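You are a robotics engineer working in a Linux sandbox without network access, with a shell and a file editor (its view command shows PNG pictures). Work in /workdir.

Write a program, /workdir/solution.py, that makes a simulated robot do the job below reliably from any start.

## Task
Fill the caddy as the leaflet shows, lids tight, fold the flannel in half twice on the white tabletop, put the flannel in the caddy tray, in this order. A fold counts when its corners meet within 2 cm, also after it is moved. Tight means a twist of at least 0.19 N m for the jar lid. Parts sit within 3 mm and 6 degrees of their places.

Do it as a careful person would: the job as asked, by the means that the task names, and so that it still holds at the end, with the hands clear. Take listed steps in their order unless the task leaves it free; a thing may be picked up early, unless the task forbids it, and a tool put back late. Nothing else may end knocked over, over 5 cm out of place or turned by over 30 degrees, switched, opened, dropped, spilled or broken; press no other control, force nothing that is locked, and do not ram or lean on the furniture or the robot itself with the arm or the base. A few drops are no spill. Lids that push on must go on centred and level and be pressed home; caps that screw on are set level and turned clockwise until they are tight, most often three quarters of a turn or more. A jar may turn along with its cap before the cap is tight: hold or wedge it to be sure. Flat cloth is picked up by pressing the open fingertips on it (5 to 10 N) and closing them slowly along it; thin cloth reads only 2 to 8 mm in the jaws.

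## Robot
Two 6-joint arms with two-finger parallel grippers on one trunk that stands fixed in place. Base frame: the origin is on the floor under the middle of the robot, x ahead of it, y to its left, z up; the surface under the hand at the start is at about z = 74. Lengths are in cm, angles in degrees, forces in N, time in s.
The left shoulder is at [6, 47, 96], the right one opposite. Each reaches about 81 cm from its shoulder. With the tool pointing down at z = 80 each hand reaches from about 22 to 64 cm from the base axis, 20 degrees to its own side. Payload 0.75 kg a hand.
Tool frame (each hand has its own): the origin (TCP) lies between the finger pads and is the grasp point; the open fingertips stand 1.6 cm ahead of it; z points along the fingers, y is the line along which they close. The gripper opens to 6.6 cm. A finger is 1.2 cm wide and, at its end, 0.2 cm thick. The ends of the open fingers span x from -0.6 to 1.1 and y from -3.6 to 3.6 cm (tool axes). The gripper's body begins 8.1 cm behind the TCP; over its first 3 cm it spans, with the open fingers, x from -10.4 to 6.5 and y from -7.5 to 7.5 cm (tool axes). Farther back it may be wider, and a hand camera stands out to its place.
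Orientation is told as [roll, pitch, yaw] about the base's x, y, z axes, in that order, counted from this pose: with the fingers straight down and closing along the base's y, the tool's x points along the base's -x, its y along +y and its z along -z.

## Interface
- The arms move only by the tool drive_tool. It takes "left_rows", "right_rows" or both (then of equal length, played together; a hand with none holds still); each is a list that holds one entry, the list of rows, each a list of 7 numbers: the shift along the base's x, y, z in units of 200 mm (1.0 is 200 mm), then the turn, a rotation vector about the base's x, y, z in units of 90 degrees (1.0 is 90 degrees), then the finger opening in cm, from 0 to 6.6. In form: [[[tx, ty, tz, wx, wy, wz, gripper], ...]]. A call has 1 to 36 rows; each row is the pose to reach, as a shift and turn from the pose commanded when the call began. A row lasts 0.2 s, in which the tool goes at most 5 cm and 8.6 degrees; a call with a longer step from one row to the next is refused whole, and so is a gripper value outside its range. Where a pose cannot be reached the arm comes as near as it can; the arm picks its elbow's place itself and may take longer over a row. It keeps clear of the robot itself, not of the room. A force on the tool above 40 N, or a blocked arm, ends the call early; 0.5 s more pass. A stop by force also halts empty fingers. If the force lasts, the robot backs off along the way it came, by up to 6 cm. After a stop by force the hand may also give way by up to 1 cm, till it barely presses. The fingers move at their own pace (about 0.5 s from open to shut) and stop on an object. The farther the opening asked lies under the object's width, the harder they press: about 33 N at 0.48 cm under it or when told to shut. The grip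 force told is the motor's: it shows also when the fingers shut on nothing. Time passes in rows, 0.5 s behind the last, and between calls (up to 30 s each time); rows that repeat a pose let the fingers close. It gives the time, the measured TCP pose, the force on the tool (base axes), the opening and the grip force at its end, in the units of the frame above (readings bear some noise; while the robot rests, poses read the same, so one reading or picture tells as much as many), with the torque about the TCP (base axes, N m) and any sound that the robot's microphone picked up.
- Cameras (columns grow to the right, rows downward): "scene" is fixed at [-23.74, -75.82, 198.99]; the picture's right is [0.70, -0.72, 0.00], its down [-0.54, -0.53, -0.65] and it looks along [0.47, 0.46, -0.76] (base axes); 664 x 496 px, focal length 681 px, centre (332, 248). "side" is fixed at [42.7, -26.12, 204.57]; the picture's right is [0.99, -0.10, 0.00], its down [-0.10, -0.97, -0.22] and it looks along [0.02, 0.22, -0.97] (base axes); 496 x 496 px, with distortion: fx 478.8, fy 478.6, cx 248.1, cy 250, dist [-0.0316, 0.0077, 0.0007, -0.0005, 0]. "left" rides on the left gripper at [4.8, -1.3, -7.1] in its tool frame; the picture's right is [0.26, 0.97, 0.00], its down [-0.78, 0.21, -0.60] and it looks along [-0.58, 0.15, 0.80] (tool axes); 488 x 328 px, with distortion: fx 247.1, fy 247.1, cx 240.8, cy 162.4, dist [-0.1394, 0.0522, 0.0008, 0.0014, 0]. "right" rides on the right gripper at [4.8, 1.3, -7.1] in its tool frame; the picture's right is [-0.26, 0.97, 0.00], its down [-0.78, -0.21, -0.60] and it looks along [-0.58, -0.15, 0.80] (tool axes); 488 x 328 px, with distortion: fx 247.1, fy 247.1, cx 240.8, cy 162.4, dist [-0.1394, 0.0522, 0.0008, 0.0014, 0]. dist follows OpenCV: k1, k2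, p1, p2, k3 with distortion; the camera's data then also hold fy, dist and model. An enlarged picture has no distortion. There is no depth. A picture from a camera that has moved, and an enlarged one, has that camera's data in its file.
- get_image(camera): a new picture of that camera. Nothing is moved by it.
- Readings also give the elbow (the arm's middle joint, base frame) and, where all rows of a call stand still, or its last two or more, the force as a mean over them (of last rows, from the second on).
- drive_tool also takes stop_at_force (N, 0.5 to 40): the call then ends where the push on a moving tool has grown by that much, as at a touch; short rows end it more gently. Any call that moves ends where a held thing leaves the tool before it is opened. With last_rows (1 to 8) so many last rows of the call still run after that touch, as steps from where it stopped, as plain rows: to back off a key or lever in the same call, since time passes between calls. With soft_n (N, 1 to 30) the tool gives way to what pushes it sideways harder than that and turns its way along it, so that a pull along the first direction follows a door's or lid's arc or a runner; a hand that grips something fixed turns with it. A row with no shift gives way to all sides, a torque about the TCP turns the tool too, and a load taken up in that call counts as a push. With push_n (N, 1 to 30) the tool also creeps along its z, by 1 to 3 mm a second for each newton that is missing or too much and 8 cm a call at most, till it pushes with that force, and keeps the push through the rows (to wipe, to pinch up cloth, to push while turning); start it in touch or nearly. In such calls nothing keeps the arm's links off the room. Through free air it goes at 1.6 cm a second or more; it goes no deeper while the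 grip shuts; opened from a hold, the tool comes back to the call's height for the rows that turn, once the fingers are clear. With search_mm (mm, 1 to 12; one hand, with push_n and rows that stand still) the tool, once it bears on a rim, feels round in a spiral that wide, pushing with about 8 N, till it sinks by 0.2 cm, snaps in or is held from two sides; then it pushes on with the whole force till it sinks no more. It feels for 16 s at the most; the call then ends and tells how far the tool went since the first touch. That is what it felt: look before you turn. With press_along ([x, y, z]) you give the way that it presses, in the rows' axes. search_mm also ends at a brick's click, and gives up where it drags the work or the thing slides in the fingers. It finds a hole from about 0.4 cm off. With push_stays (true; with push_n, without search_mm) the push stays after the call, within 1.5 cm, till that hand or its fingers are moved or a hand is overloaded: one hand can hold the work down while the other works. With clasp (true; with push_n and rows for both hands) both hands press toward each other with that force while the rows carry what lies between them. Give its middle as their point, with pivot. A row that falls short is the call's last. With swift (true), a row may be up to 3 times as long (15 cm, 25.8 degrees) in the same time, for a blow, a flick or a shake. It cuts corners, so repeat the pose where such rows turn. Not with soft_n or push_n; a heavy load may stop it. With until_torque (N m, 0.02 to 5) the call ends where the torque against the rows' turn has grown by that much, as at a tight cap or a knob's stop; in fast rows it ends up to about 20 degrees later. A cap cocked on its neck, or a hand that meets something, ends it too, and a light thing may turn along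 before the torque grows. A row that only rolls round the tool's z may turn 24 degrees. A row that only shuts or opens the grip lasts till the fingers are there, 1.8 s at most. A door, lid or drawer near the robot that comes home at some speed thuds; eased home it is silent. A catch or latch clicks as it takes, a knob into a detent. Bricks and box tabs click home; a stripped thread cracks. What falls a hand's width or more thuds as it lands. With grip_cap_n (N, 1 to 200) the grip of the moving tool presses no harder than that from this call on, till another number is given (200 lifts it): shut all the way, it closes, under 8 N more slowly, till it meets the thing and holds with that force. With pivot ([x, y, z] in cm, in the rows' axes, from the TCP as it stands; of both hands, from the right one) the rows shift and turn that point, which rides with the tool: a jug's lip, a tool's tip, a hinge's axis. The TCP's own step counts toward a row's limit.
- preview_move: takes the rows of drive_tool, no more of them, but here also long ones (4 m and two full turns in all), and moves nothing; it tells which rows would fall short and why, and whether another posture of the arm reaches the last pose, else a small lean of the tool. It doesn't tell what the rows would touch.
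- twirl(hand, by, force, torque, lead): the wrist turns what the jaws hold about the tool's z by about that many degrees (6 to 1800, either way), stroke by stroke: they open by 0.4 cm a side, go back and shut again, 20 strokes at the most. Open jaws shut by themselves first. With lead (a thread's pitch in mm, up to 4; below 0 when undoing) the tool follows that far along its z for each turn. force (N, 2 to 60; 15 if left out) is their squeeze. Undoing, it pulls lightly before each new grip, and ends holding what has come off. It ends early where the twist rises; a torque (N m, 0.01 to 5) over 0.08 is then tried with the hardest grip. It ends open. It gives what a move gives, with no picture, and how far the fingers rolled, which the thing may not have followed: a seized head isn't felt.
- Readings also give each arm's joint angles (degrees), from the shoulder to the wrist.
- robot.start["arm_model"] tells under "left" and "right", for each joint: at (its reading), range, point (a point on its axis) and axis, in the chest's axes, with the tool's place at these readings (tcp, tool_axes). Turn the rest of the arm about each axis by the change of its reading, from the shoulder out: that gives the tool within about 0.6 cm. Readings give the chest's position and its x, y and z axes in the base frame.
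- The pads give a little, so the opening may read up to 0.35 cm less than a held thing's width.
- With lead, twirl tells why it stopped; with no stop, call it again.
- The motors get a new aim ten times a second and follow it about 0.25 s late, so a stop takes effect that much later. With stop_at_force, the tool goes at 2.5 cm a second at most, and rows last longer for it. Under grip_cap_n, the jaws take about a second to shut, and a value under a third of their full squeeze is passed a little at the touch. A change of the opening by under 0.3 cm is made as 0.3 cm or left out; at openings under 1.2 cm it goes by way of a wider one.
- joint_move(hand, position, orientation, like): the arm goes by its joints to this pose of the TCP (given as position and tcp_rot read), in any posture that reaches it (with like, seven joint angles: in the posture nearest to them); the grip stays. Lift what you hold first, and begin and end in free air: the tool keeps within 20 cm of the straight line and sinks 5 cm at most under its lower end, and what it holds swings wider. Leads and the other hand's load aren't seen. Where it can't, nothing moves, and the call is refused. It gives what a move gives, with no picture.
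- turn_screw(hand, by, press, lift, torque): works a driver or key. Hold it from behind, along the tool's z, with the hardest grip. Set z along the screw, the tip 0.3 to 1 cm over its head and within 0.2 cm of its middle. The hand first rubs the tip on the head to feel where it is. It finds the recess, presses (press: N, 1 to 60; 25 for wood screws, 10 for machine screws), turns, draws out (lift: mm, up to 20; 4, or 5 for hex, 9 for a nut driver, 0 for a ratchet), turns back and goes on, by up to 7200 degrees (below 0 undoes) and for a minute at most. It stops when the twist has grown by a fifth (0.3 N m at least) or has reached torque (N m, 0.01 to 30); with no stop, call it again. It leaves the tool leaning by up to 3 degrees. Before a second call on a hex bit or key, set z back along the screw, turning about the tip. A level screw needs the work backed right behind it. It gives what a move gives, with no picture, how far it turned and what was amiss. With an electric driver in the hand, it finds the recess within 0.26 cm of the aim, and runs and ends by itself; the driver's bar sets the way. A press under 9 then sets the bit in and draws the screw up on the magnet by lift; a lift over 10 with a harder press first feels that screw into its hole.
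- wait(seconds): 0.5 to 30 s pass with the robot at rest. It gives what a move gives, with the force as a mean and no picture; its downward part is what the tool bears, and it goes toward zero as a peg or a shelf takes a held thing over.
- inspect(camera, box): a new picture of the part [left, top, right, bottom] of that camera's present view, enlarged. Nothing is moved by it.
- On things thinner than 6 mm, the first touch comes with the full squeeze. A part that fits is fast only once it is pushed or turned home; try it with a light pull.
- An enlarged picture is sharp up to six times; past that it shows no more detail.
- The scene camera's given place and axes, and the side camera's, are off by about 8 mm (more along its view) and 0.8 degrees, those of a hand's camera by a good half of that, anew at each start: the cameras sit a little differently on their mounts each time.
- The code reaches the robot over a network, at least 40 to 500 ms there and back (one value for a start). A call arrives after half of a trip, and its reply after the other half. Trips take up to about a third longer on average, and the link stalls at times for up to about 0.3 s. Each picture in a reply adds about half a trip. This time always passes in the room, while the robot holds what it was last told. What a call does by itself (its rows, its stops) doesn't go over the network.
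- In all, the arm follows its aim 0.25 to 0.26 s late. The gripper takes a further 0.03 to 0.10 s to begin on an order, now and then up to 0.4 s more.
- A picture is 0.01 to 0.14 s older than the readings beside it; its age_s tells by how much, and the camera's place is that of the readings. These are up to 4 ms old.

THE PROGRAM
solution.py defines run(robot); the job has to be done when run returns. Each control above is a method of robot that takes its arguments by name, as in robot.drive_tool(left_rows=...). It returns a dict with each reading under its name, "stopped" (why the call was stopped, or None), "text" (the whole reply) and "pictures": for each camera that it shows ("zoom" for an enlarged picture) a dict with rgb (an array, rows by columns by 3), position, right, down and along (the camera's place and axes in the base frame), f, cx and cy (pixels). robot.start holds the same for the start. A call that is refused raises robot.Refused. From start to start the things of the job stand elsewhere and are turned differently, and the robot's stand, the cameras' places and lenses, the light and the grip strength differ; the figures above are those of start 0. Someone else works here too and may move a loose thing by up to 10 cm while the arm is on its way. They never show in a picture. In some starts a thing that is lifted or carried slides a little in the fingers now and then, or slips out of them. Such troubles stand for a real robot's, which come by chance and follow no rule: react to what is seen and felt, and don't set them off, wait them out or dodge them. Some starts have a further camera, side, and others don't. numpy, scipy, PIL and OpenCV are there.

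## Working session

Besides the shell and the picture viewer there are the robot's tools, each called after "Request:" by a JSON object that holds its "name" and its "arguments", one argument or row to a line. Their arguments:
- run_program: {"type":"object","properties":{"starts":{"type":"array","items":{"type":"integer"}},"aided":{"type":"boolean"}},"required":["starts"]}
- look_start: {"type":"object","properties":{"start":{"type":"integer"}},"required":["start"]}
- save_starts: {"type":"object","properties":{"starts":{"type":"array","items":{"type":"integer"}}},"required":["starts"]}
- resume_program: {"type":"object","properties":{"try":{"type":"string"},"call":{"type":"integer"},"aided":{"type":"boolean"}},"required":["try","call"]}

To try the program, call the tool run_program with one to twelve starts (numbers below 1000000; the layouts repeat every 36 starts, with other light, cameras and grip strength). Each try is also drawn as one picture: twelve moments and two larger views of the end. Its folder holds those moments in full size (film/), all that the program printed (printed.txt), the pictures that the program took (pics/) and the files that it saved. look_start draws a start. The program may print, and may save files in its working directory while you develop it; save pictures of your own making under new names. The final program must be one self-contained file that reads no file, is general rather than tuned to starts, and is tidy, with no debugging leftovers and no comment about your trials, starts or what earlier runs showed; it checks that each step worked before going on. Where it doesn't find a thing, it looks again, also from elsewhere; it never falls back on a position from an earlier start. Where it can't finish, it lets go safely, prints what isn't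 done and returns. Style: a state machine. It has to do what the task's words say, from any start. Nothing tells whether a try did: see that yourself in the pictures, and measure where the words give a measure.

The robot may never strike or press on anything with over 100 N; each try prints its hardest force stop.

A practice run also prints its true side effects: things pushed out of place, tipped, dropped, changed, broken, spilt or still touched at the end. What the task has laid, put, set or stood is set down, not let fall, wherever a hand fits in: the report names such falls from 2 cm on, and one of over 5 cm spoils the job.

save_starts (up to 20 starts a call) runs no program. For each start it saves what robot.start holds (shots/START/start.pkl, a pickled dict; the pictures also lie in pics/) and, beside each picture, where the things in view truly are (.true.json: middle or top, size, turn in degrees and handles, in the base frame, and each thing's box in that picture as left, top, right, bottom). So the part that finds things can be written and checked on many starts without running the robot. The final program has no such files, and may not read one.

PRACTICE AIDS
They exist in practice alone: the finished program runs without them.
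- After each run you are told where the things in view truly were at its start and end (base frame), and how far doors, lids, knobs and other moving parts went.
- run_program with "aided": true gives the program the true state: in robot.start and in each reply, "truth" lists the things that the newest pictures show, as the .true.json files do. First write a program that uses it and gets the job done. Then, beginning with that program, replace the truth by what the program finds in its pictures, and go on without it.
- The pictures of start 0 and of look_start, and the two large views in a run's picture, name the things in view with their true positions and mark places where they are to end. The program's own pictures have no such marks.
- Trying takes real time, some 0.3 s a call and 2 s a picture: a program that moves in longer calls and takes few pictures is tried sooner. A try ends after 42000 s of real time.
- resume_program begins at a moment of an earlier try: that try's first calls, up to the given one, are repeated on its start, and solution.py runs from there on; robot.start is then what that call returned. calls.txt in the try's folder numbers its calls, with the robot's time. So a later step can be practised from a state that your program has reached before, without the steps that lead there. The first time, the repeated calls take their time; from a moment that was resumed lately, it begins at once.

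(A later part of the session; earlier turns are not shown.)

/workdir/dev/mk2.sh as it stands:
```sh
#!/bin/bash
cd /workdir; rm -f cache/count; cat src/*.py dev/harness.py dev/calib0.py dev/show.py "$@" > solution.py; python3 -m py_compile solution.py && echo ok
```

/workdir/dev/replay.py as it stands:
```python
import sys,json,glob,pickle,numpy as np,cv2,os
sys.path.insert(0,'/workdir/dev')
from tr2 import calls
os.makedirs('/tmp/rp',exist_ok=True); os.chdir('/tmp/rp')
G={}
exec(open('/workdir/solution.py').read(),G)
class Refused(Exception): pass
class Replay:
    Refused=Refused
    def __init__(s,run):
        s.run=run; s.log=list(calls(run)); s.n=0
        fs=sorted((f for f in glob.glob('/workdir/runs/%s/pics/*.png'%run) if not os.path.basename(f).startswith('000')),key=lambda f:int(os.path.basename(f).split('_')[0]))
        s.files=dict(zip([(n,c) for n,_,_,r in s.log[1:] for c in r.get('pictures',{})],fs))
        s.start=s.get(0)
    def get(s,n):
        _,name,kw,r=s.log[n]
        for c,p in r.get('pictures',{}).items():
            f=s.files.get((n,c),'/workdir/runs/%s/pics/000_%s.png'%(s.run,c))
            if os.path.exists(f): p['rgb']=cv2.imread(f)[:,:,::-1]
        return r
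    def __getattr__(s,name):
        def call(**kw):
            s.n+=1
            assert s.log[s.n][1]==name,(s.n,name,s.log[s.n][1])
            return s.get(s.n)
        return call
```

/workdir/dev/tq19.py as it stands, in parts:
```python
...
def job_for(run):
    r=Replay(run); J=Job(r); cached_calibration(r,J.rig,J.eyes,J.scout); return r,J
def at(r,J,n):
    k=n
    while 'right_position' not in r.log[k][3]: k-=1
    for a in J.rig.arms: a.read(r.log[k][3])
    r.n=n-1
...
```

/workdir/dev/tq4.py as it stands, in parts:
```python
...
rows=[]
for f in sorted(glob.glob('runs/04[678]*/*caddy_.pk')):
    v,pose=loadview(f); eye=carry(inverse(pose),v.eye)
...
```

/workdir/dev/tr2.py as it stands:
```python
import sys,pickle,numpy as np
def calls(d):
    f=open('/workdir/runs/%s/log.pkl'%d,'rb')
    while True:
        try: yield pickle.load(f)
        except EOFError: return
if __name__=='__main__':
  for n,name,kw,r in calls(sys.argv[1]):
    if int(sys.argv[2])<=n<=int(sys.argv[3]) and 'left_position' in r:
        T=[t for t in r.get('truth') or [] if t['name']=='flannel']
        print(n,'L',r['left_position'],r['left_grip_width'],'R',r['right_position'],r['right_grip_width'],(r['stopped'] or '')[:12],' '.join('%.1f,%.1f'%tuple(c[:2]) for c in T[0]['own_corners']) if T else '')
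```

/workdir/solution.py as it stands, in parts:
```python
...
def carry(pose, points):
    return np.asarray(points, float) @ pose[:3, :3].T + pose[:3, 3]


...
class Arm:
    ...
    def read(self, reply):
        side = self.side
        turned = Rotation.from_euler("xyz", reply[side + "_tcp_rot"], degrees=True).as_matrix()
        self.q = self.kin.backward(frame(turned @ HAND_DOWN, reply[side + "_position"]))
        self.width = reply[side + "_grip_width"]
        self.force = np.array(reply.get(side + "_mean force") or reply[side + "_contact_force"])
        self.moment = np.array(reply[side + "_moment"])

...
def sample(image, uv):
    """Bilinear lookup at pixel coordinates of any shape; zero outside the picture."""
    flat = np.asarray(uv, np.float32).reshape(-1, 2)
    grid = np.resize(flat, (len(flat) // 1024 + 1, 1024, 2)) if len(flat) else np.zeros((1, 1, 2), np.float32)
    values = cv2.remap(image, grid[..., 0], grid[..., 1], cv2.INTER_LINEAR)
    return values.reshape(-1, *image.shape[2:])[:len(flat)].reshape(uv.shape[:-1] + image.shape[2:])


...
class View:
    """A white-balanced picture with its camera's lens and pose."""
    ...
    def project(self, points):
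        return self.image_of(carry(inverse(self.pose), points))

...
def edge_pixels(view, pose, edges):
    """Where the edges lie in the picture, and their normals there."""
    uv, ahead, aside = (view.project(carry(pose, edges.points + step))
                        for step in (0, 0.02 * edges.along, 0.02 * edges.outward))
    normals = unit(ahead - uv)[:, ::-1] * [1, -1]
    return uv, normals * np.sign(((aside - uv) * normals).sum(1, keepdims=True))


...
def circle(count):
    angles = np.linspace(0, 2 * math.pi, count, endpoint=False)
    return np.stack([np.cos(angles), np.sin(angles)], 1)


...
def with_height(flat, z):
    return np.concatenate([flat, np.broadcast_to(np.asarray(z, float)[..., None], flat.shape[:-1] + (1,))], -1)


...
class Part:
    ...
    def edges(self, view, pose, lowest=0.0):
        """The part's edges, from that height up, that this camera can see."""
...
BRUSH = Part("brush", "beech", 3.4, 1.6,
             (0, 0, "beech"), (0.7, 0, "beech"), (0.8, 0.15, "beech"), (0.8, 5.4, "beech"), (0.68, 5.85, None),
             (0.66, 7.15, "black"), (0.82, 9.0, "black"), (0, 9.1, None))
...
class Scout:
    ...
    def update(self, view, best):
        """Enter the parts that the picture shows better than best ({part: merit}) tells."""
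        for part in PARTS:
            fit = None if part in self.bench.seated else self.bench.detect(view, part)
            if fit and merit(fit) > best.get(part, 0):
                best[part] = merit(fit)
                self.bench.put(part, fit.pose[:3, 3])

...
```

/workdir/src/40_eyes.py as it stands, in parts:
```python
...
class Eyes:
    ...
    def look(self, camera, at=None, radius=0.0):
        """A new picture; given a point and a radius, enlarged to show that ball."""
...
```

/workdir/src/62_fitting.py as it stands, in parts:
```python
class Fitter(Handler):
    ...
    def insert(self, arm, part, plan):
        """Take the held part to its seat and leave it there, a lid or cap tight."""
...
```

```bash
cd /workdir && cat src/90_job.py dev/tq19.py dev/exp88.py
```

```text
# ---------------------------------------------------------------- the job

class Job:
    """The state machine: each state does one step, checks it and returns the next state."""

    TRIES = 4

    def __init__(self, robot):
        self.robot = robot
        self.rig = Rig(robot)
        self.eyes = Eyes(self.rig)
        self.bench = Bench(self.eyes)
        self.scout = Scout(self.rig, self.eyes, self.bench)
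        self.fitter = Fitter(self.rig, self.eyes, self.bench, self.scout)
        self.folder = Stower(self.rig, self.eyes, self.bench, self.scout)
        self.flannel = Outline.placed(47.0, 7.0, 0.0, SHEET, SHEET)
        self.folds = 0
        self.drags = 0
        self.calibrated = False
        self.to_do = list(PARTS)
        self.lifted = set()
        self.troubles = 0

    def run(self):
        state = self.choose
        while state:
            try:
                state = state()
            except (Trouble, self.robot.Refused) as trouble:
                print(f"{state.__name__}: {trouble}")
                report_trouble(self, state, trouble)  #dbg
                self.troubles += 1
                state = self.recover if self.troubles < self.TRIES else self.give_up

    def choose(self):
        if not self.calibrated:
            return self.calibrate
        if not self.to_do:
            return self.view_flannel
        part = self.to_do[0]
        if part in self.bench.seated:
            return self.secure
        if part not in self.bench.loose:
            return self.survey
        in_reach = self.fitter.plan(self.rig.right, part, self.bench.loose[part]).score > 0.7
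        return self.seat if in_reach else self.hand_over

    def calibrate(self):
        self.scout.calibrate()
        self.calibrated, self.troubles = True, 0
        return self.choose

    def survey(self):
        self.scout.survey([part for part in self.to_do if part not in self.bench.loose])
        return self.choose

    def pick(self, arm, part, plan):
        flannel = None if part in self.lifted else self.bench.cloth_under(part)
        self.fitter.grip(arm, part, plan)
        if flannel is not None:
            self.folder.strip_off(arm, flannel)
        self.fitter.lift(arm, part)
        self.lifted.add(part)

    def hand_over(self):
        """The left hand stands the next part where the right one can take it."""
        arm, part = self.rig.left, self.to_do[0]
        self.scout.locate(arm, part)
        spot, plan = self.fitter.staging(part)
        self.pick(arm, part, plan)
        self.fitter.set_down(arm, part, spot, plan)
        return self.seat

    def seat(self):
        arm, part = self.rig.right, self.to_do[0]
        self.scout.locate(arm, part)
        plan = self.fitter.plan(arm, part, self.bench.loose[part])
        if plan.score < -0.3:
            raise Trouble(f"the right hand cannot take the {part.name} to its seat")
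        self.pick(arm, part, plan)
        self.fitter.insert(arm, part, plan)
        return self.secure

    def secure(self):
        """Tighten the part if it is a lid or cap, and see that it sits right."""
        part = self.to_do[0]
        if part is LID:
            self.fitter.tighten_lid()
        elif part is CAP:
            self.fitter.press_cap()
        else:
            self.scout.travel(self.rig.right, shifted(self.fitter.on_top, 2.5 * UP), self.fitter.on_top[2, 3] + 2.0)
        if not self.fitter.is_seated(part):
            raise Trouble(f"the {part.name} does not sit right")
        tell(self.robot, self.eyes, NAME[part])  #dbg
        self.to_do.pop(0)
        self.troubles = 0
        return self.choose

    def view_flannel(self):
        """See how the flannel lies; that tells what is to be done with it next."""
        expected = self.flannel
        stowed = self.in_tray(expected.middle)
        if stowed:
            self.scout.find_caddy(self.folder.look_past_cloth, 45)
        self.flannel = self.folder.find(expected, TABLE_Z + 0.1 + 0.15 * expected.folds + CADDY_FLOOR * stowed)
        if self.flannel.folds < expected.folds:
            raise Trouble("the flannel does not lie as it was laid")
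        if not self.flannel.even:
            raise Trouble("the flannel's corners do not meet")
        if self.flannel.folds > self.folds:
            self.troubles = self.drags = 0
        self.folds = self.flannel.folds
        if self.folds == 2 and self.in_tray(self.flannel.middle):
            return self.finish if self.in_tray(self.flannel.corners) else self.tuck_in
        return (self.fold_once, self.fold_twice, self.stow)[self.folds]

    def in_tray(self, points):
        return bool(np.abs(carry(inverse(self.eyes.caddy), points)[..., :2] - TRAY_MIDDLE).max() < TRAY_HALF + 0.3)

    def in_place(self, goal, drag):
        """Whether the flannel lies at the goal; if not, it is dragged there and has to be viewed again."""
        if goal is self.flannel or self.drags and self.flannel.lies_as(goal, 1.5 * self.drags, 4.0 * self.drags):
            return True
        if self.drags == self.TRIES:
            raise Trouble("the flannel does not follow the fingers")
        self.drags += 1
        drag(self.flannel, goal)
        self.flannel = goal
        return False

    def fold_once(self):
        if self.in_place(self.folder.sheet_place(), self.folder.spread):
            self.flannel = self.folder.fold_sheet(self.flannel)
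        return self.view_flannel

    def fold_twice(self):
        if self.in_place(self.folder.strip_place(), self.folder.turn_strip):
            self.flannel = self.folder.fold_strip(self.flannel)
        return self.view_flannel

    def stow(self):
        if self.in_place(self.folder.packet_place(self.flannel), self.folder.slide_packet):
            self.flannel = self.folder.stow(self.flannel)
        return self.view_flannel

    def tuck_in(self):
        self.drags += 1
        if self.drags > self.TRIES:
            raise Trouble("the flannel does not follow the fingers")
        self.flannel = self.folder.tuck_in(self.flannel)
        return self.view_flannel

    def recover(self):
        """Empty the hands and lift them; what was being handled has to be looked for anew."""
        self.empty_hands()
        self.lift_hands()
        if self.to_do:
            self.bench.loose.pop(self.to_do[0], None)
        return self.choose

    def empty_hands(self):
        if self.to_do:
            self.fitter.put_back()
        else:
            self.folder.put_down()

    def lift_hands(self):
        for arm in self.rig.arms:
            if arm.place[2] < Scout.TRAVEL_Z:
                self.rig.set_grip(arm, min(arm.width + 1.0, Arm.OPEN))
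                self.rig.move(arm, shifted(arm.pose, (Scout.TRAVEL_Z - arm.place[2]) * UP), pace=1.5)

    def give_up(self):
        for step in (self.empty_hands, self.lift_hands):
            try:
                step()
            except (Trouble, self.robot.Refused) as trouble:
                print(f"while letting go: {trouble}")
        steps = ["fold the flannel once", "fold it again", "put it in the tray"][self.folds:]
        print("not done: " + ", ".join([f"seat the {part.name}" for part in self.to_do] + steps))

    def finish(self):
        self.lift_hands()
        print("done")


def run(robot):
    Job(robot).run()
import sys; sys.path.insert(0,'/workdir/dev')
from replay import *
globals().update(G); G['dbg']=lambda *a: print(*[np.round(x,2) if not isinstance(x,(str,list)) else (np.array(x).tolist() if isinstance(x,list) else x) for x in a])
def job_for(run):
    r=Replay(run); J=Job(r); cached_calibration(r,J.rig,J.eyes,J.scout); return r,J
def at(r,J,n):
    k=n
    while 'right_position' not in r.log[k][3]: k-=1
    for a in J.rig.arms: a.read(r.log[k][3])
    r.n=n-1
if __name__=='__main__':
    r,J=job_for('156_start10015'); F=J.fitter; R=J.rig.right
    at(r,J,420); F.held=inverse(R.pose)@frame(None,carry(R.pose,PAD)-4.1*UP); F.held[1,3]=0
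    for n in (420,423,425): at(r,J,n); F.check_hold(R,BRUSH,J.eyes.look('right'))
    h=F.held
    for n in (425,436,448):
        at(r,J,n)
        try: F.check_swing(R,BRUSH)
        except Trouble as e: print(e)
    ims=[]
    for n,ang in ((425,0),(436,-3),(436,-6)):
        at(r,J,n); v=J.eyes.look('right'); b=R.pose@h; pv=frame(R.pose[:3,:3],carry(b,5.4*UP)); P=pv@frame(rot_y(math.radians(ang)))@inverse(pv)@b
        for im in (np.clip(v.image*255,0,255).astype(np.uint8)[:,:,::-1],cv2.cvtColor((255*v.material('beech')*(.5+.5*v.clear)).astype(np.uint8),cv2.COLOR_GRAY2BGR)):
            im=cv2.resize(im[80:200,210:266],None,fx=4,fy=4,interpolation=cv2.INTER_CUBIC)
            for u in v.project(carry(P,BRUSH.edges(v,P).points)): cv2.circle(im,tuple(((u-[210,80]+.5)*4).astype(int)),1,(0,0,255),-1)
            ims.append(im)
    cv2.imwrite('/workdir/view/m.png',np.hstack(ims))
    r,J=job_for('156_start10017'); L=J.rig.left
    for f in sorted(glob.glob('/workdir/runs/155_start10017/pics/*_left.json')):
        if not 80<int(os.path.basename(f)[:3])<106: continue
        p=json.load(open(f)); p['rgb']=cv2.imread(f[:-4]+'png')[:,:,::-1]
        L.q=L.kin.backward(given_pose(p)@inverse(L.given_mount)); v=View(p,L.pose@L.mount,J.eyes.white['left'])
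        for fg in finger_points(6.6): v.hide(carry(L.pose,fg))
        t=np.array([38.1,59.6,74.]); fit=fit_standing(v,JAR,t,2.1)
        d=J.bench.detect(v,JAR); print(f[-14:],d and d.pose[:2,3].round(1)); 0 and print('angle',round(angle_between(v.eye-t,UP)),'blobs',[np.round(b[:2]).tolist() for b in colour_blobs(v,JAR)][:8],'true fit',round(fit.support,2),fit.count,fit.pose[:2,3].round(1))
        if 0 and '093' in f: cv2.imwrite('/workdir/view/m.png',np.hstack([p['rgb'][:,:,::-1],cv2.cvtColor((255*v.material('shade')*v.clear).astype(np.uint8),cv2.COLOR_GRAY2BGR)]))
def main(robot):
    robot=Logged(robot); job=Job(robot); job.run()
    key='/workdir/cache/c2_'+'_'.join(str(v) for v in robot.start['left_position']+robot.start['right_position'])
    job.scout.park(job.rig.right); job.eyes.look('scene'); tell(robot,job.eyes,*NAME.values())
_cal=Job.calibrate
def _calibrate(self):
    nxt=_cal(self); robot=self.robot
    _pk.dump((self.eyes.errors,self.eyes.caddy),open('/workdir/cache/c2_'+'_'.join(str(v) for v in robot.start['left_position']+robot.start['right_position']),'wb'))
    return nxt
_calibrate.__name__='calibrate'; Job.calibrate=_calibrate
```

```bash
cd /workdir && dev/mk2.sh dev/exp88.py && cat > dev/tq20.py <<'E'
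import sys; sys.path.insert(0,'/workdir/dev')
from tq19 import *
r,J=job_for('156_start10015'); F=J.fitter; R=J.rig.right
np.set_printoptions(precision=2,suppress=True,linewidth=220)
for n in (425,436):
    at(r,J,n); v=J.eyes.look('right')
    for row in (150,170,185):
        print(n,row)
        for f in v.features: print('  ',f[row,216:262:3])
E
python3 dev/tq20.py
```

```text
ok
425 150
   [0.21 0.22 0.22 0.23 0.24 0.23 0.22 0.23 0.21 0.21 0.24 0.26 0.28 0.17 0.05 0.05]
   [-0.29 -0.34 -0.39 -0.38 -0.35 -0.35 -0.36 -0.37 -0.37 -0.38 -0.37 -0.39 -0.35 -0.11 -0.07 -0.07]
   [0.11 0.18 0.25 0.3  0.36 0.38 0.37 0.34 0.3  0.24 0.16 0.12 0.07 0.13 0.2  0.19]
425 170
   [0.23 0.24 0.23 0.22 0.22 0.22 0.23 0.23 0.24 0.26 0.27 0.26 0.28 0.32 0.2  0.16]
   [-0.38 -0.39 -0.39 -0.36 -0.37 -0.36 -0.35 -0.33 -0.34 -0.38 -0.39 -0.43 -0.39 -0.3  -0.13 -0.08]
   [0.18 0.23 0.28 0.31 0.33 0.33 0.31 0.3  0.27 0.21 0.17 0.13 0.09 0.06 0.15 0.2 ]
425 185
   [0.22 0.21 0.19 0.11 0.07 0.06 0.06 0.06 0.09 0.14 0.21 0.27 0.23 0.26 0.22 0.12]
   [-0.34 -0.36 -0.28 -0.18 -0.14 -0.12 -0.11 -0.12 -0.13 -0.17 -0.25 -0.35 -0.42 -0.36 -0.23 -0.04]
   [0.23 0.26 0.29 0.45 0.63 0.72 0.71 0.61 0.43 0.25 0.18 0.13 0.11 0.09 0.09 0.29]
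436 150
   [0.24 0.24 0.22 0.23 0.23 0.23 0.23 0.22 0.22 0.2  0.22 0.27 0.24 0.13 0.05 0.04]
   [-0.31 -0.31 -0.35 -0.36 -0.35 -0.35 -0.35 -0.35 -0.35 -0.35 -0.38 -0.34 -0.36 -0.12 -0.07 -0.06]
   [0.11 0.2  0.27 0.33 0.39 0.4  0.37 0.34 0.3  0.25 0.17 0.11 0.08 0.13 0.2  0.2 ]
436 170
   [0.22 0.23 0.24 0.23 0.23 0.22 0.22 0.22 0.24 0.25 0.23 0.28 0.23 0.24 0.17 0.15]
   [-0.34 -0.36 -0.34 -0.34 -0.34 -0.33 -0.34 -0.33 -0.34 -0.36 -0.41 -0.38 -0.36 -0.29 -0.12 -0.1 ]
   [0.22 0.28 0.31 0.35 0.37 0.37 0.37 0.34 0.29 0.22 0.17 0.12 0.1  0.08 0.17 0.21]
436 185
   [0.17 0.09 0.05 0.05 0.04 0.03 0.05 0.05 0.04 0.07 0.08 0.11 0.18 0.23 0.17 0.12]
   [-0.24 -0.14 -0.11 -0.11 -0.11 -0.11 -0.11 -0.11 -0.1  -0.09 -0.1  -0.16 -0.31 -0.29 -0.15 -0.04]
   [0.24 0.37 0.58 0.71 0.78 0.79 0.75 0.64 0.45 0.25 0.18 0.18 0.11 0.09 0.12 0.3 ]
```

View /workdir/view/m.png

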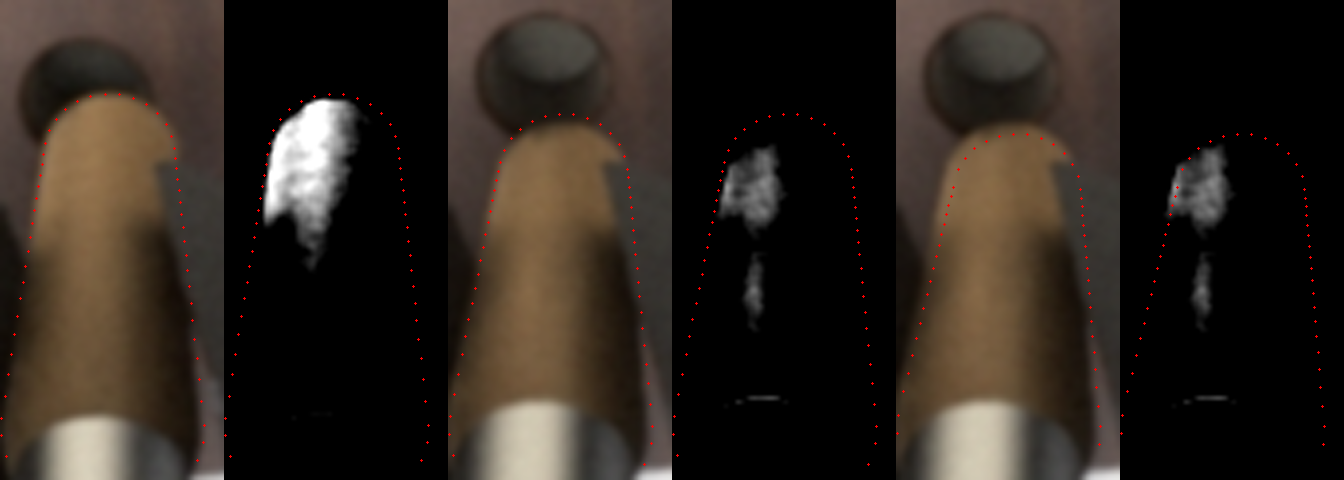

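```bash
cd /workdir && cat dev/replay.py; cat dev/harness.py | head -80; ls runs/156_start10015 | head -30; ls runs | tail -80 | tr '\n' ' '; grep -n "brush" runs/156_start10011/printed.txt | tail -12
```

```text
import sys,json,glob,pickle,numpy as np,cv2,os
sys.path.insert(0,'/workdir/dev')
from tr2 import calls
os.makedirs('/tmp/rp',exist_ok=True); os.chdir('/tmp/rp')
G={}
exec(open('/workdir/solution.py').read(),G)
class Refused(Exception): pass
class Replay:
    Refused=Refused
    def __init__(s,run):
        s.run=run; s.log=list(calls(run)); s.n=0
        fs=sorted((f for f in glob.glob('/workdir/runs/%s/pics/*.png'%run) if not os.path.basename(f).startswith('000')),key=lambda f:int(os.path.basename(f).split('_')[0]))
        s.files=dict(zip([(n,c) for n,_,_,r in s.log[1:] for c in r.get('pictures',{})],fs))
        s.start=s.get(0)
    def get(s,n):
        _,name,kw,r=s.log[n]
        for c,p in r.get('pictures',{}).items():
            f=s.files.get((n,c),'/workdir/runs/%s/pics/000_%s.png'%(s.run,c))
            if os.path.exists(f): p['rgb']=cv2.imread(f)[:,:,::-1]
        return r
    def __getattr__(s,name):
        def call(**kw):
            s.n+=1
            assert s.log[s.n][1]==name,(s.n,name,s.log[s.n][1])
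            return s.get(s.n)
        return call
# ---- development harness (never part of the final program) ----
import pickle as _pk, time as _tm, os as _os
class Logged:
    def __init__(self, robot):
        self._r = robot; self.start = robot.start; self.Refused = robot.Refused
        self.n = 0; self.truth = {}
        self._f = open('log.pkl', 'wb')
        self._put('start', {}, robot.start)
    def _put(self, name, kw, r):
        d = {k: v for k, v in r.items() if k != 'pictures'}
        d['pictures'] = {c: {k: v for k, v in p.items() if k != 'rgb'} for c, p in r.get('pictures', {}).items()}
        for t in r.get('truth') or []: self.truth[t['name']] = t
        _pk.dump((self.n, name, kw, d), self._f); self._f.flush()
    def __getattr__(self, name):
        fn = getattr(self._r, name)
        def call(**kw):
            self.n += 1
            try: r = fn(**kw)
            except self.Refused as e:
                self._put(name, kw, {'refused': str(e)}); raise
            self._put(name, kw, r)
            return r
        return call
_dbg = open('debug.txt', 'w')
def dbg(*a):
    with np.printoptions(precision=2, suppress=True, linewidth=200):
        print(*[round(float(x), 2) if isinstance(x, (float, np.floating)) else x for x in a], file=_dbg, flush=True)

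def run(robot):
    import traceback
    try: main(robot)
    except Exception: dbg('CRASH',traceback.format_exc()[-700:])
001_pick_jar.jpg
001_pick_jar.pk
002_hold_jar.jpg
002_hold_jar.pk
003_hold_jar.jpg
003_hold_jar.pk
004_pick_jar.jpg
004_pick_jar.pk
005_hold_jar.jpg
005_hold_jar.pk
006_hold_jar.jpg
006_hold_jar.pk
007_hold_jar.jpg
007_hold_jar.pk
008_caddy_.jpg
008_caddy_.pk
009_done_jar.jpg
009_done_jar.pk
010_caddy_.jpg
010_caddy_.pk
011_pick_sieve.jpg
011_pick_sieve.pk
012_hold_sieve.jpg
012_hold_sieve.pk
013_hold_sieve.jpg
013_hold_sieve.pk
014_pick_sieve.jpg
014_pick_sieve.pk
015_hold_sieve.jpg
015_hold_sieve.pk
141_start3605 141_start3615 141_start3616 141_start3618 141_start3619 141_start3620 141_start3621 141_start3622 141_start3623 141_start3625 142_start3622 143_start3625 144_start3622 145_start3600 145_start3601 145_start3603 145_start3605 145_start3606 145_start3607 145_start3614 145_start3615 145_start3618 145_start3620 145_start3625 145_start3627 146_start3600 146_start3601 146_start3608 146_start3609 146_start3610 146_start3614 146_start3615 146_start3624 146_start3626 146_start3629 146_start3630 146_start3631 147_start7203 147_start7204 147_start7211 147_start7212 147_start7213 147_start7217 147_start7224 147_start7228 147_start7232 147_start7233 147_start7234 147_start7235 148_start7228 149_start7203 150_start7228 151_start7228 152_start7203 153_start7203 154_start7228 155_start10008 155_start10009 155_start10011 155_start10012 155_start10013 155_start10014 155_start10015 155_start10016 155_start10017 155_start10018 155_start10019 155_start10020 156_start10008 156_start10011 156_start10013 156_start10015 156_start10017 157_start10017 158_start10017 159_start10017 160_start10008 160_start10011 160_start10013 160_start10015 
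```

```bash
cd /workdir && cat dev/show.py; ls runs/147_start7203/*brush*; grep -n "brush" runs/156_start10011/debug.txt | tail -12; df -h /workdir | tail -1
```

```text
_shown=[0]
def show(name,view,part,pose):
    im=(np.clip(view.image,0,1.1)**.8/1.08*255).astype(np.uint8)[:,:,::-1].copy()
    e=part.edges(view,pose) if part else caddy_edges(view,pose); uv=view.project(carry(pose,e.points)); c=sample(view.clear,uv)
    for p,k in zip(uv,c):
        if k>.5: cv2.circle(im,tuple(int(round(x)) for x in p),1,(0,0,255) if part is not SIEVE else (0,255,0),-1)
    _shown[0]+=1; n='%03d_%s_%s'%(_shown[0],name,part.name if part else ''); cv2.imwrite(n+'.jpg',im)
    d=dict(vars(view)); d['maps']={}; d['image']=d['image'].astype(np.float16); d.pop('features'); d['clear']=d['clear'].astype(np.uint8); _pk.dump((d,pose),open(n+'.pk','wb'))
NAME={JAR:'soaking jar',SIEVE:'ring sieve',LID:'jar lid',BOTTLE:'silver wash bottle',CAP:'bottle cap',LOUPE:'eye loupe',BRUSH:'ring brush'}
def tell(robot,eyes,*names):
    T=robot.truth
    if 'caddy' not in T: return
    c=T['caddy']; M=inverse(table_pose(*c['centre'][:2],c['yaw']))
    for n in names:
        t=T.get(n)
        if t: dbg('TRUE',n,carry(M,t['centre']),t['centre'],t.get('tilt'),t.get('foot_top_z'))
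def spin(robot):
    T=robot.truth
    return ((T['soaking jar']['yaw']-T['jar lid']['yaw'])%360,T['jar lid']['yaw']) if 'jar lid' in T and 'soaking jar' in T else ''
def report_trouble(job,state,trouble):
    dbg(''); dbg('TROUBLE',job.robot.n,state.__name__,trouble,[(a.place,a.width) for a in job.rig.arms])
    if job.eyes.caddy is not None:
        for c in ('left','right','scene'): show('trouble',job.eyes.look(c),None,job.eyes.caddy)
    if job.to_do and job.to_do[0] in NAME: tell(job.robot,job.eyes,NAME[job.to_do[0]])
def jpg(name,view): cv2.imwrite(name+'.jpg',(np.clip(view.image,0,1.1)**.8/1.08*255).astype(np.uint8)[:,:,::-1])
def spy_outline(me,o,seen,points):
    robot=me.rig.robot; T=getattr(robot,'truth',{}).get('flannel'); s=''
    if T:
        C=np.array(T['own_corners']); D=length(C[:,None]-C); s='true '+('gaps %s'%np.sort(D[np.triu_indices(4,1)])[:2].round(1) if o.folds==1 else 'spread %.2f x %s y %s'%(D.max(),*((C-C.mean(0))@o.pose[:3,:2])[np.argsort(-C[:,2])].round(1).T) if o.folds==2 else '')
    dbg('SEEN',robot.n,o.folds,table_values(o.pose).round(1),o.sides.round(1),seen.round(1),s)
def zoom(me,name,cam='scene',at=None,r=14):
    robot=me.rig.robot
    if cam=='scene' and 'side' in robot.start['pictures']:
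        p=robot.start['pictures']['side']; d=at-np.array(p['position']); z=d@p['along']; u,v,k=p['cx']+p['f']*(d@p['right'])/z,p['cy']+p['f']*(d@p['down'])/z,p['f']*r/z
        cv2.imwrite(name+'.jpg',robot.inspect(camera='side',box=[int(u-k*4/3),int(v-k),int(u+k*4/3),int(v+k)])['pictures']['zoom']['rgb'][:,:,::-1])
    else: jpg(name,me.eyes.look(cam,at,r) if cam=='scene' else me.eyes.look(cam))
def spy_fold(me,label,what=None):
    robot=me.rig.robot; L,R=me.rig.arms
    if 'flannel' not in getattr(robot,'truth',{}): return
    if isinstance(what,Arm): zoom(me,label,what.side)
    elif label in('back','laid','end','hang','tray'): zoom(me,label,at=R.tip*[1,1,0]+[{'back':10}.get(label,-5),6*(label!='tray'),75],r=17)
    elif label in('L','R','mid'): me.eyes.look('right')
    C=np.array(robot.truth['flannel']['own_corners']); f=lambda v:' '.join('%.1f'%x for x in v)
    if label=='begin':
        i=np.argsort(C[:,0]); me._o=[*sorted(i[:2],key=lambda k:-C[k,2]),*sorted(i[2:],key=lambda k:-C[k,2])]; me._T=C[me._o]; _dbg.write('\nF2'); return
    C=C[me._o]; Q,E=C[:2].mean(0),C[2:].mean(0)
    if label in('grip','ramp'): s='%.2f Q %s'%(L.width,f((Q-me._T[:2].mean(0))[:2]))
    elif label=='clamp': s='%.2f Q-tip %s d %s'%(R.width,f(Q-R.tip),f(C[0]-C[1]))
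    elif label=='back': s='E %s'%f(E[:2])
    elif label=='seen': s='err %s yaw %.0f'%(f((what.corners[3]-E)[:2]),math.degrees(heading(-what.inward(LEFT)))); me._E=E
    elif label in('laid','mid'): s='Q-tip %s Emoved %s missL %s missR %s'%(f(Q-R.tip),f((E-me._E)[:2]),*(f(a.tip-carry(what[a],TIP)) for a in (L,R))); me._R=R.tip
    elif label in 'LR': s='Q-E %s Em %s Rm %s'%(f(Q-E),f((E-me._E)[:2]),f(R.tip-me._R))
    else: s='SPREAD %.2f Q-E %s Emoved %s'%(length(C[:,None]-C).max(),f(Q-E),f((E-me._E)[:2]))
    _dbg.write(' | %s %s'%(label,s)+'\n'*(label=='end')); _dbg.flush()
def spy_stow(me,label,what):
    robot=me.rig.robot; R=me.rig.right
    if 'flannel' not in getattr(robot,'truth',{}): return
    zoom(me,label,'right') if label=='scoop' else zoom(me,label,at=R.tip*[1,1,0]+[0,0,78],r=18)
    C=np.array(robot.truth['flannel']['own_corners']); f=lambda v:' '.join('%.1f'%x for x in v)
    if label=='scoop': me._u=np.argsort(-C[:,2])
    C=C[me._u]
    if label=='scoop': s='%.2f pushed %s'%(R.width,f((C-what.spot(FAR,0))@what.inward(NEAR)))
    elif label=='hang': s='%.1f true %s'%(what,f(R.tip[2]-C[:,2]))
    else: c=robot.truth['caddy']; P=table_pose(*c['centre'][:2],c['yaw']); D=C-carry(P,[*TRAY_MIDDLE,0]); s='SPREAD %.2f along %s side %s z %.1f'%(length(C[:,None]-C).max(),f(-D@what),f(D@np.cross(UP,what)),C[:,2].max()-74)
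    _dbg.write(' | %s %s'%(label,s)+'\n'*(label=='tray')); _dbg.flush()
def spy_slide(me,arm):
    robot=me.rig.robot
    if arm.side=='left':
        me.nl=getattr(me,'nl',0)+1; jpg('lslid%d'%me.nl,me.eyes.look('right',arm.tip-2*UP,6)); return
    if 'flannel' not in getattr(robot,'truth',{}): return
    C0=np.array(robot.truth['flannel']['own_corners']); zoom(me,'slid' if me.rig.left.grip>1 else 'under',arm.side); C=np.array(robot.truth['flannel']['own_corners'])
    _dbg.write(' | slid moved %s'%(C-C0)[np.argsort(-C[:,2]),:2].round(1).tolist())
def spy_strip(me,arm):
    jpg('strip',me.eyes.look(arm.side)); T=getattr(me.rig.robot,'truth',{})
    dbg('STRIP',arm.force,arm.place,T.get('flannel',{}).get('own_corners'))
runs/147_start7203/058_pick_brush.jpg
runs/147_start7203/058_pick_brush.pk
runs/147_start7203/059_hold_brush.jpg
runs/147_start7203/059_hold_brush.pk
runs/147_start7203/060_hold_brush.jpg
runs/147_start7203/060_hold_brush.pk
runs/147_start7203/061_pick_brush.jpg
runs/147_start7203/061_pick_brush.pk
runs/147_start7203/062_hold_brush.jpg
runs/147_start7203/062_hold_brush.pk
runs/147_start7203/063_hold_brush.jpg
runs/147_start7203/063_hold_brush.pk
runs/147_start7203/064_hold_brush.jpg
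runs/147_start7203/064_hold_brush.pk
runs/147_start7203/066_done_brush.jpg
runs/147_start7203/066_done_brush.pk
224:enter brush 0.05 0.45 [ 0.04 -0.05  1.81] [-2.9 -0.7 16.8]
225:hold brush 1.47 [-0.04  0.   -0.29 -0.07  0.3 ] [0.11 0.04 0.1  0.59 1.36] 0.92 24
227:enter brush 0.04 0.51 [-0.04 -0.07  1.87] [-3.7 -1.4 16.8]
228:hold brush 1.47 [-0.05 -0.01 -0.08 -0.01 -0.34] [0.11 0.04 0.1  0.6  1.42] 0.79 19
230:enter brush 0.04 0.57 [0.16 0.16 1.93] [-4.4 -1.5 17.1]
231:hold brush 1.44 [ 0.04  0.03 -0.31 -0.11  1.08] [0.11 0.04 0.08 0.64 1.55] 0.74 17
233:enter brush 0.02 0.52 [ 0.12 -0.06  1.88] [-3.4 -0.8 17.1]
234:hold brush 1.44 [-0.05 -0.01 -0.09  0.03 -0.27] [0.11 0.05 0.24 0.66 1.85] 0.67 14
236:enter brush 0.14 0.04 [-0.16 -0.11  1.4 ] [2.6 0.8 3.7]
239:seated brush [-0.04  0.03 -0.16] [-0.04 -0.54] [0.1  0.16 0.23 1.25 0.72] 0.75 47
240:TRUE ring brush [ 4.01 -6.88  5.3 ] [42.8, -37.2, 79.3] 0 [74.8, 83.9]
277:TRUE ring brush [ 4.01 -6.88  5.3 ] [42.8, -37.2, 79.3] 0 [74.8, 83.9]
/dev/vda        252G   13G   69G  16% /
```

```bash
cd /workdir && cat > dev/pkv.py <<'E'
import sys,glob,pickle,numpy as np,cv2,os
os.makedirs('/tmp/rp',exist_ok=True); os.chdir('/tmp/rp')
G={}; exec(open('/workdir/solution.py').read(),G); globals().update(G)
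np.set_printoptions(precision=2,suppress=True,linewidth=220)
def load(f):
    d,pose=pickle.load(open(f,'rb')); v=View.__new__(View); v.__dict__.update(d); v.image=v.image.astype(np.float32); v.clear=v.clear.astype(np.float32)
    logs=np.log(cv2.GaussianBlur(v.image,(0,0),0.7)+0.03); v.features=(logs[...,0]-logs[...,1],logs[...,2]-logs[...,1],v.image[...,1]); v.maps={}
    return v,pose
E
cat > dev/tq20.py <<'E'
import sys; sys.path.insert(0,'/workdir/dev')
from pkv import *
for d in sorted(glob.glob('/workdir/runs/14[567]_*')+glob.glob('/workdir/runs/156_*')):
    fs=sorted(glob.glob(d+'/*hold_brush.pk'))
    if not fs: continue
    v,P=load(fs[-1]); e=BRUSH.edges(v,P); uv,n=edge_pixels(v,P,e); k=(e.inner=='beech')&(sample(v.clear,uv)>.9)
    F=np.stack([sample(f,(uv-3*n)[k]) for f in v.features],1); S=F[:,0]+F[:,1]
    c=sorted(glob.glob(d+'/*caddy_.pk')); c=[x for x in c if os.path.basename(x)>os.path.basename(fs[-1])]
    if not c: continue
    _,C=load(c[0]); pts=carry(C,with_height(circle(30)*1.6+[4,-7],2.96)); u=v.project(pts); u=u[sample(_.clear,u)>.9]
    W=np.stack([sample(f,u) for f in v.features],1); SW=W[:,0]+W[:,1]
    print(d[-10:],'beech',np.median(F,0),'bg',np.percentile(F[:,1],[5,95]),'sum',np.percentile(S,[5,95]),'| walnut',np.median(W,0),np.percentile(W[:,1],[5,95]),np.percentile(SW,[5,95]))
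E
python3 dev/tq20.py
```

```text
_start3600 beech [ 0.2  -0.32  0.55] bg [-0.34 -0.29] sum [-0.14 -0.09] | walnut [ 0.25 -0.16  0.24] [-0.21 -0.12] [0.07 0.11]
_start3601 beech [ 0.22 -0.32  0.46] bg [-0.34 -0.29] sum [-0.12 -0.09] | walnut [ 0.22 -0.13  0.27] [-0.18 -0.09] [0.07 0.1 ]
_start3605 beech [ 0.24 -0.34  0.44] bg [-0.37 -0.31] sum [-0.14 -0.1 ] | walnut [ 0.24 -0.14  0.25] [-0.22 -0.1 ] [0.05 0.1 ]
_start3606 beech [ 0.21 -0.34  0.63] bg [-0.37 -0.33] sum [-0.14 -0.12] | walnut [ 0.28 -0.19  0.24] [-0.26 -0.11] [0.05 0.11]
_start3607 beech [ 0.24 -0.37  0.43] bg [-0.4  -0.33] sum [-0.16 -0.1 ] | walnut [ 0.2  -0.12  0.32] [-0.15 -0.09] [0.07 0.12]
_start3614 beech [ 0.2  -0.34  0.6 ] bg [-0.36 -0.33] sum [-0.16 -0.12] | walnut [ 0.26 -0.19  0.25] [-0.23 -0.16] [0.05 0.08]
_start3615 beech [ 0.19 -0.32  0.62] bg [-0.34 -0.3 ] sum [-0.15 -0.07] | walnut [ 0.26 -0.19  0.26] [-0.25 -0.12] [0.05 0.11]
_start3618 beech [ 0.24 -0.36  0.38] bg [-0.42 -0.34] sum [-0.16 -0.11] | walnut [ 0.22 -0.12  0.23] [-0.16 -0.07] [0.06 0.11]
_start3620 beech [ 0.19 -0.32  0.47] bg [-0.33 -0.17] sum [-0.15 -0.03] | walnut [ 0.25 -0.16  0.26] [-0.23 -0.12] [0.05 0.12]
_start3625 beech [ 0.24 -0.37  0.39] bg [-0.41 -0.32] sum [-0.16 -0.1 ] | walnut [ 0.24 -0.17  0.24] [-0.22 -0.08] [0.04 0.1 ]
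_start3627 beech [ 0.21 -0.33  0.56] bg [-0.36 -0.32] sum [-0.14 -0.11] | walnut [ 0.26 -0.17  0.23] [-0.23 -0.14] [0.05 0.12]
_start3600 beech [ 0.2  -0.32  0.57] bg [-0.34 -0.29] sum [-0.14 -0.08] | walnut [ 0.24 -0.15  0.25] [-0.21 -0.1 ] [0.06 0.11]
_start3601 beech [ 0.22 -0.33  0.45] bg [-0.34 -0.29] sum [-0.12 -0.09] | walnut [ 0.22 -0.13  0.26] [-0.19 -0.08] [0.07 0.1 ]
_start3608 beech [ 0.25 -0.36  0.42] bg [-0.39 -0.35] sum [-0.14 -0.1 ] | walnut [ 0.25 -0.15  0.25] [-0.21 -0.09] [0.07 0.11]
_start3609 beech [ 0.2  -0.31  0.51] bg [-0.33 -0.26] sum [-0.13 -0.05] | walnut [ 0.24 -0.17  0.3 ] [-0.23 -0.13] [0.06 0.1 ]
_start3610 beech [ 0.22 -0.33  0.43] bg [-0.36 -0.3 ] sum [-0.13 -0.09] | walnut [ 0.17 -0.08  0.34] [-0.1  -0.06] [0.08 0.11]
_start3614 beech [ 0.2  -0.35  0.61] bg [-0.36 -0.32] sum [-0.16 -0.11] | walnut [ 0.27 -0.2   0.24] [-0.24 -0.18] [0.05 0.08]
_start3615 beech [ 0.19 -0.32  0.6 ] bg [-0.34 -0.28] sum [-0.15 -0.06] | walnut [ 0.27 -0.18  0.25] [-0.24 -0.12] [0.05 0.12]
_start3624 beech [ 0.22 -0.33  0.43] bg [-0.36 -0.29] sum [-0.13 -0.09] | walnut [ 0.24 -0.15  0.25] [-0.2  -0.11] [0.06 0.12]
_start3626 beech [ 0.24 -0.36  0.39] bg [-0.39 -0.33] sum [-0.13 -0.11] | walnut [ 0.24 -0.14  0.24] [-0.2 -0.1] [0.07 0.1 ]
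_start3629 beech [ 0.22 -0.34  0.38] bg [-0.36 -0.3 ] sum [-0.13 -0.11] | walnut [ 0.25 -0.17  0.24] [-0.2  -0.11] [0.07 0.09]
_start3630 beech [ 0.22 -0.34  0.43] bg [-0.35 -0.32] sum [-0.14 -0.11] | walnut [ 0.22 -0.12  0.23] [-0.17 -0.05] [0.07 0.11]
_start7203 beech [ 0.24 -0.34  0.42] bg [-0.37 -0.3 ] sum [-0.13 -0.09] | walnut [ 0.19 -0.08  0.32] [-0.11 -0.06] [0.1  0.12]
_start7204 beech [ 0.22 -0.34  0.48] bg [-0.36 -0.32] sum [-0.14 -0.1 ] | walnut [ 0.27 -0.16  0.23] [-0.2 -0.1] [0.07 0.12]
_start7211 beech [ 0.24 -0.38  0.37] bg [-0.4  -0.34] sum [-0.15 -0.11] | walnut [ 0.24 -0.15  0.23] [-0.25 -0.07] [0.05 0.1 ]
_start7212 beech [ 0.22 -0.35  0.47] bg [-0.36 -0.32] sum [-0.14 -0.1 ] | walnut [ 0.2  -0.11  0.32] [-0.14 -0.09] [0.07 0.11]
_start7213 beech [ 0.2  -0.34  0.66] bg [-0.37 -0.31] sum [-0.18 -0.09] | walnut [ 0.28 -0.2   0.25] [-0.26 -0.17] [0.04 0.11]
_start7217 beech [ 0.24 -0.34  0.37] bg [-0.37 -0.32] sum [-0.13 -0.09] | walnut [ 0.21 -0.11  0.26] [-0.18 -0.06] [0.07 0.11]
_start7224 beech [ 0.23 -0.36  0.43] bg [-0.37 -0.32] sum [-0.14 -0.11] | walnut [ 0.24 -0.16  0.24] [-0.21 -0.1 ] [0.06 0.1 ]
_start7228 beech [ 0.22 -0.33  0.42] bg [-0.35 -0.3 ] sum [-0.13 -0.09] | walnut [ 0.23 -0.16  0.25] [-0.19 -0.11] [0.05 0.1 ]
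_start7232 beech [ 0.23 -0.34  0.47] bg [-0.37 -0.27] sum [-0.15 -0.05] | walnut [ 0.22 -0.12  0.32] [-0.19 -0.09] [0.03 0.14]
_start7233 beech [ 0.22 -0.33  0.56] bg [-0.37 -0.29] sum [-0.15 -0.08] | walnut [ 0.25 -0.17  0.27] [-0.24 -0.11] [0.05 0.12]
_start7234 beech [ 0.21 -0.33  0.57] bg [-0.36 -0.31] sum [-0.16 -0.1 ] | walnut [ 0.26 -0.17  0.23] [-0.22 -0.14] [0.06 0.11]
_start7235 beech [ 0.2  -0.32  0.48] bg [-0.34 -0.3 ] sum [-0.13 -0.1 ] | walnut [ 0.23 -0.16  0.26] [-0.19 -0.09] [0.06 0.1 ]
start10008 beech [ 0.22 -0.35  0.51] bg [-0.37 -0.32] sum [-0.16 -0.1 ] | walnut [ 0.24 -0.17  0.23] [-0.22 -0.12] [0.06 0.09]
start10011 beech [ 0.24 -0.37  0.44] bg [-0.38 -0.35] sum [-0.14 -0.12] | walnut [ 0.18 -0.09  0.32] [-0.13 -0.07] [0.08 0.11]
start10013 beech [ 0.24 -0.34  0.47] bg [-0.37 -0.33] sum [-0.13 -0.09] | walnut [ 0.25 -0.15  0.27] [-0.21 -0.11] [0.09 0.13]
start10015 beech [ 0.16 -0.09  0.15] bg [-0.19 -0.06] sum [-0.1   0.12] | walnut [ 0.19 -0.09  0.26] [-0.15 -0.07] [0.08 0.13]
start10017 beech [ 0.21 -0.32  0.57] bg [-0.34 -0.3 ] sum [-0.14 -0.06] | walnut [ 0.23 -0.15  0.3 ] [-0.25 -0.11] [0.05 0.1 ]
```

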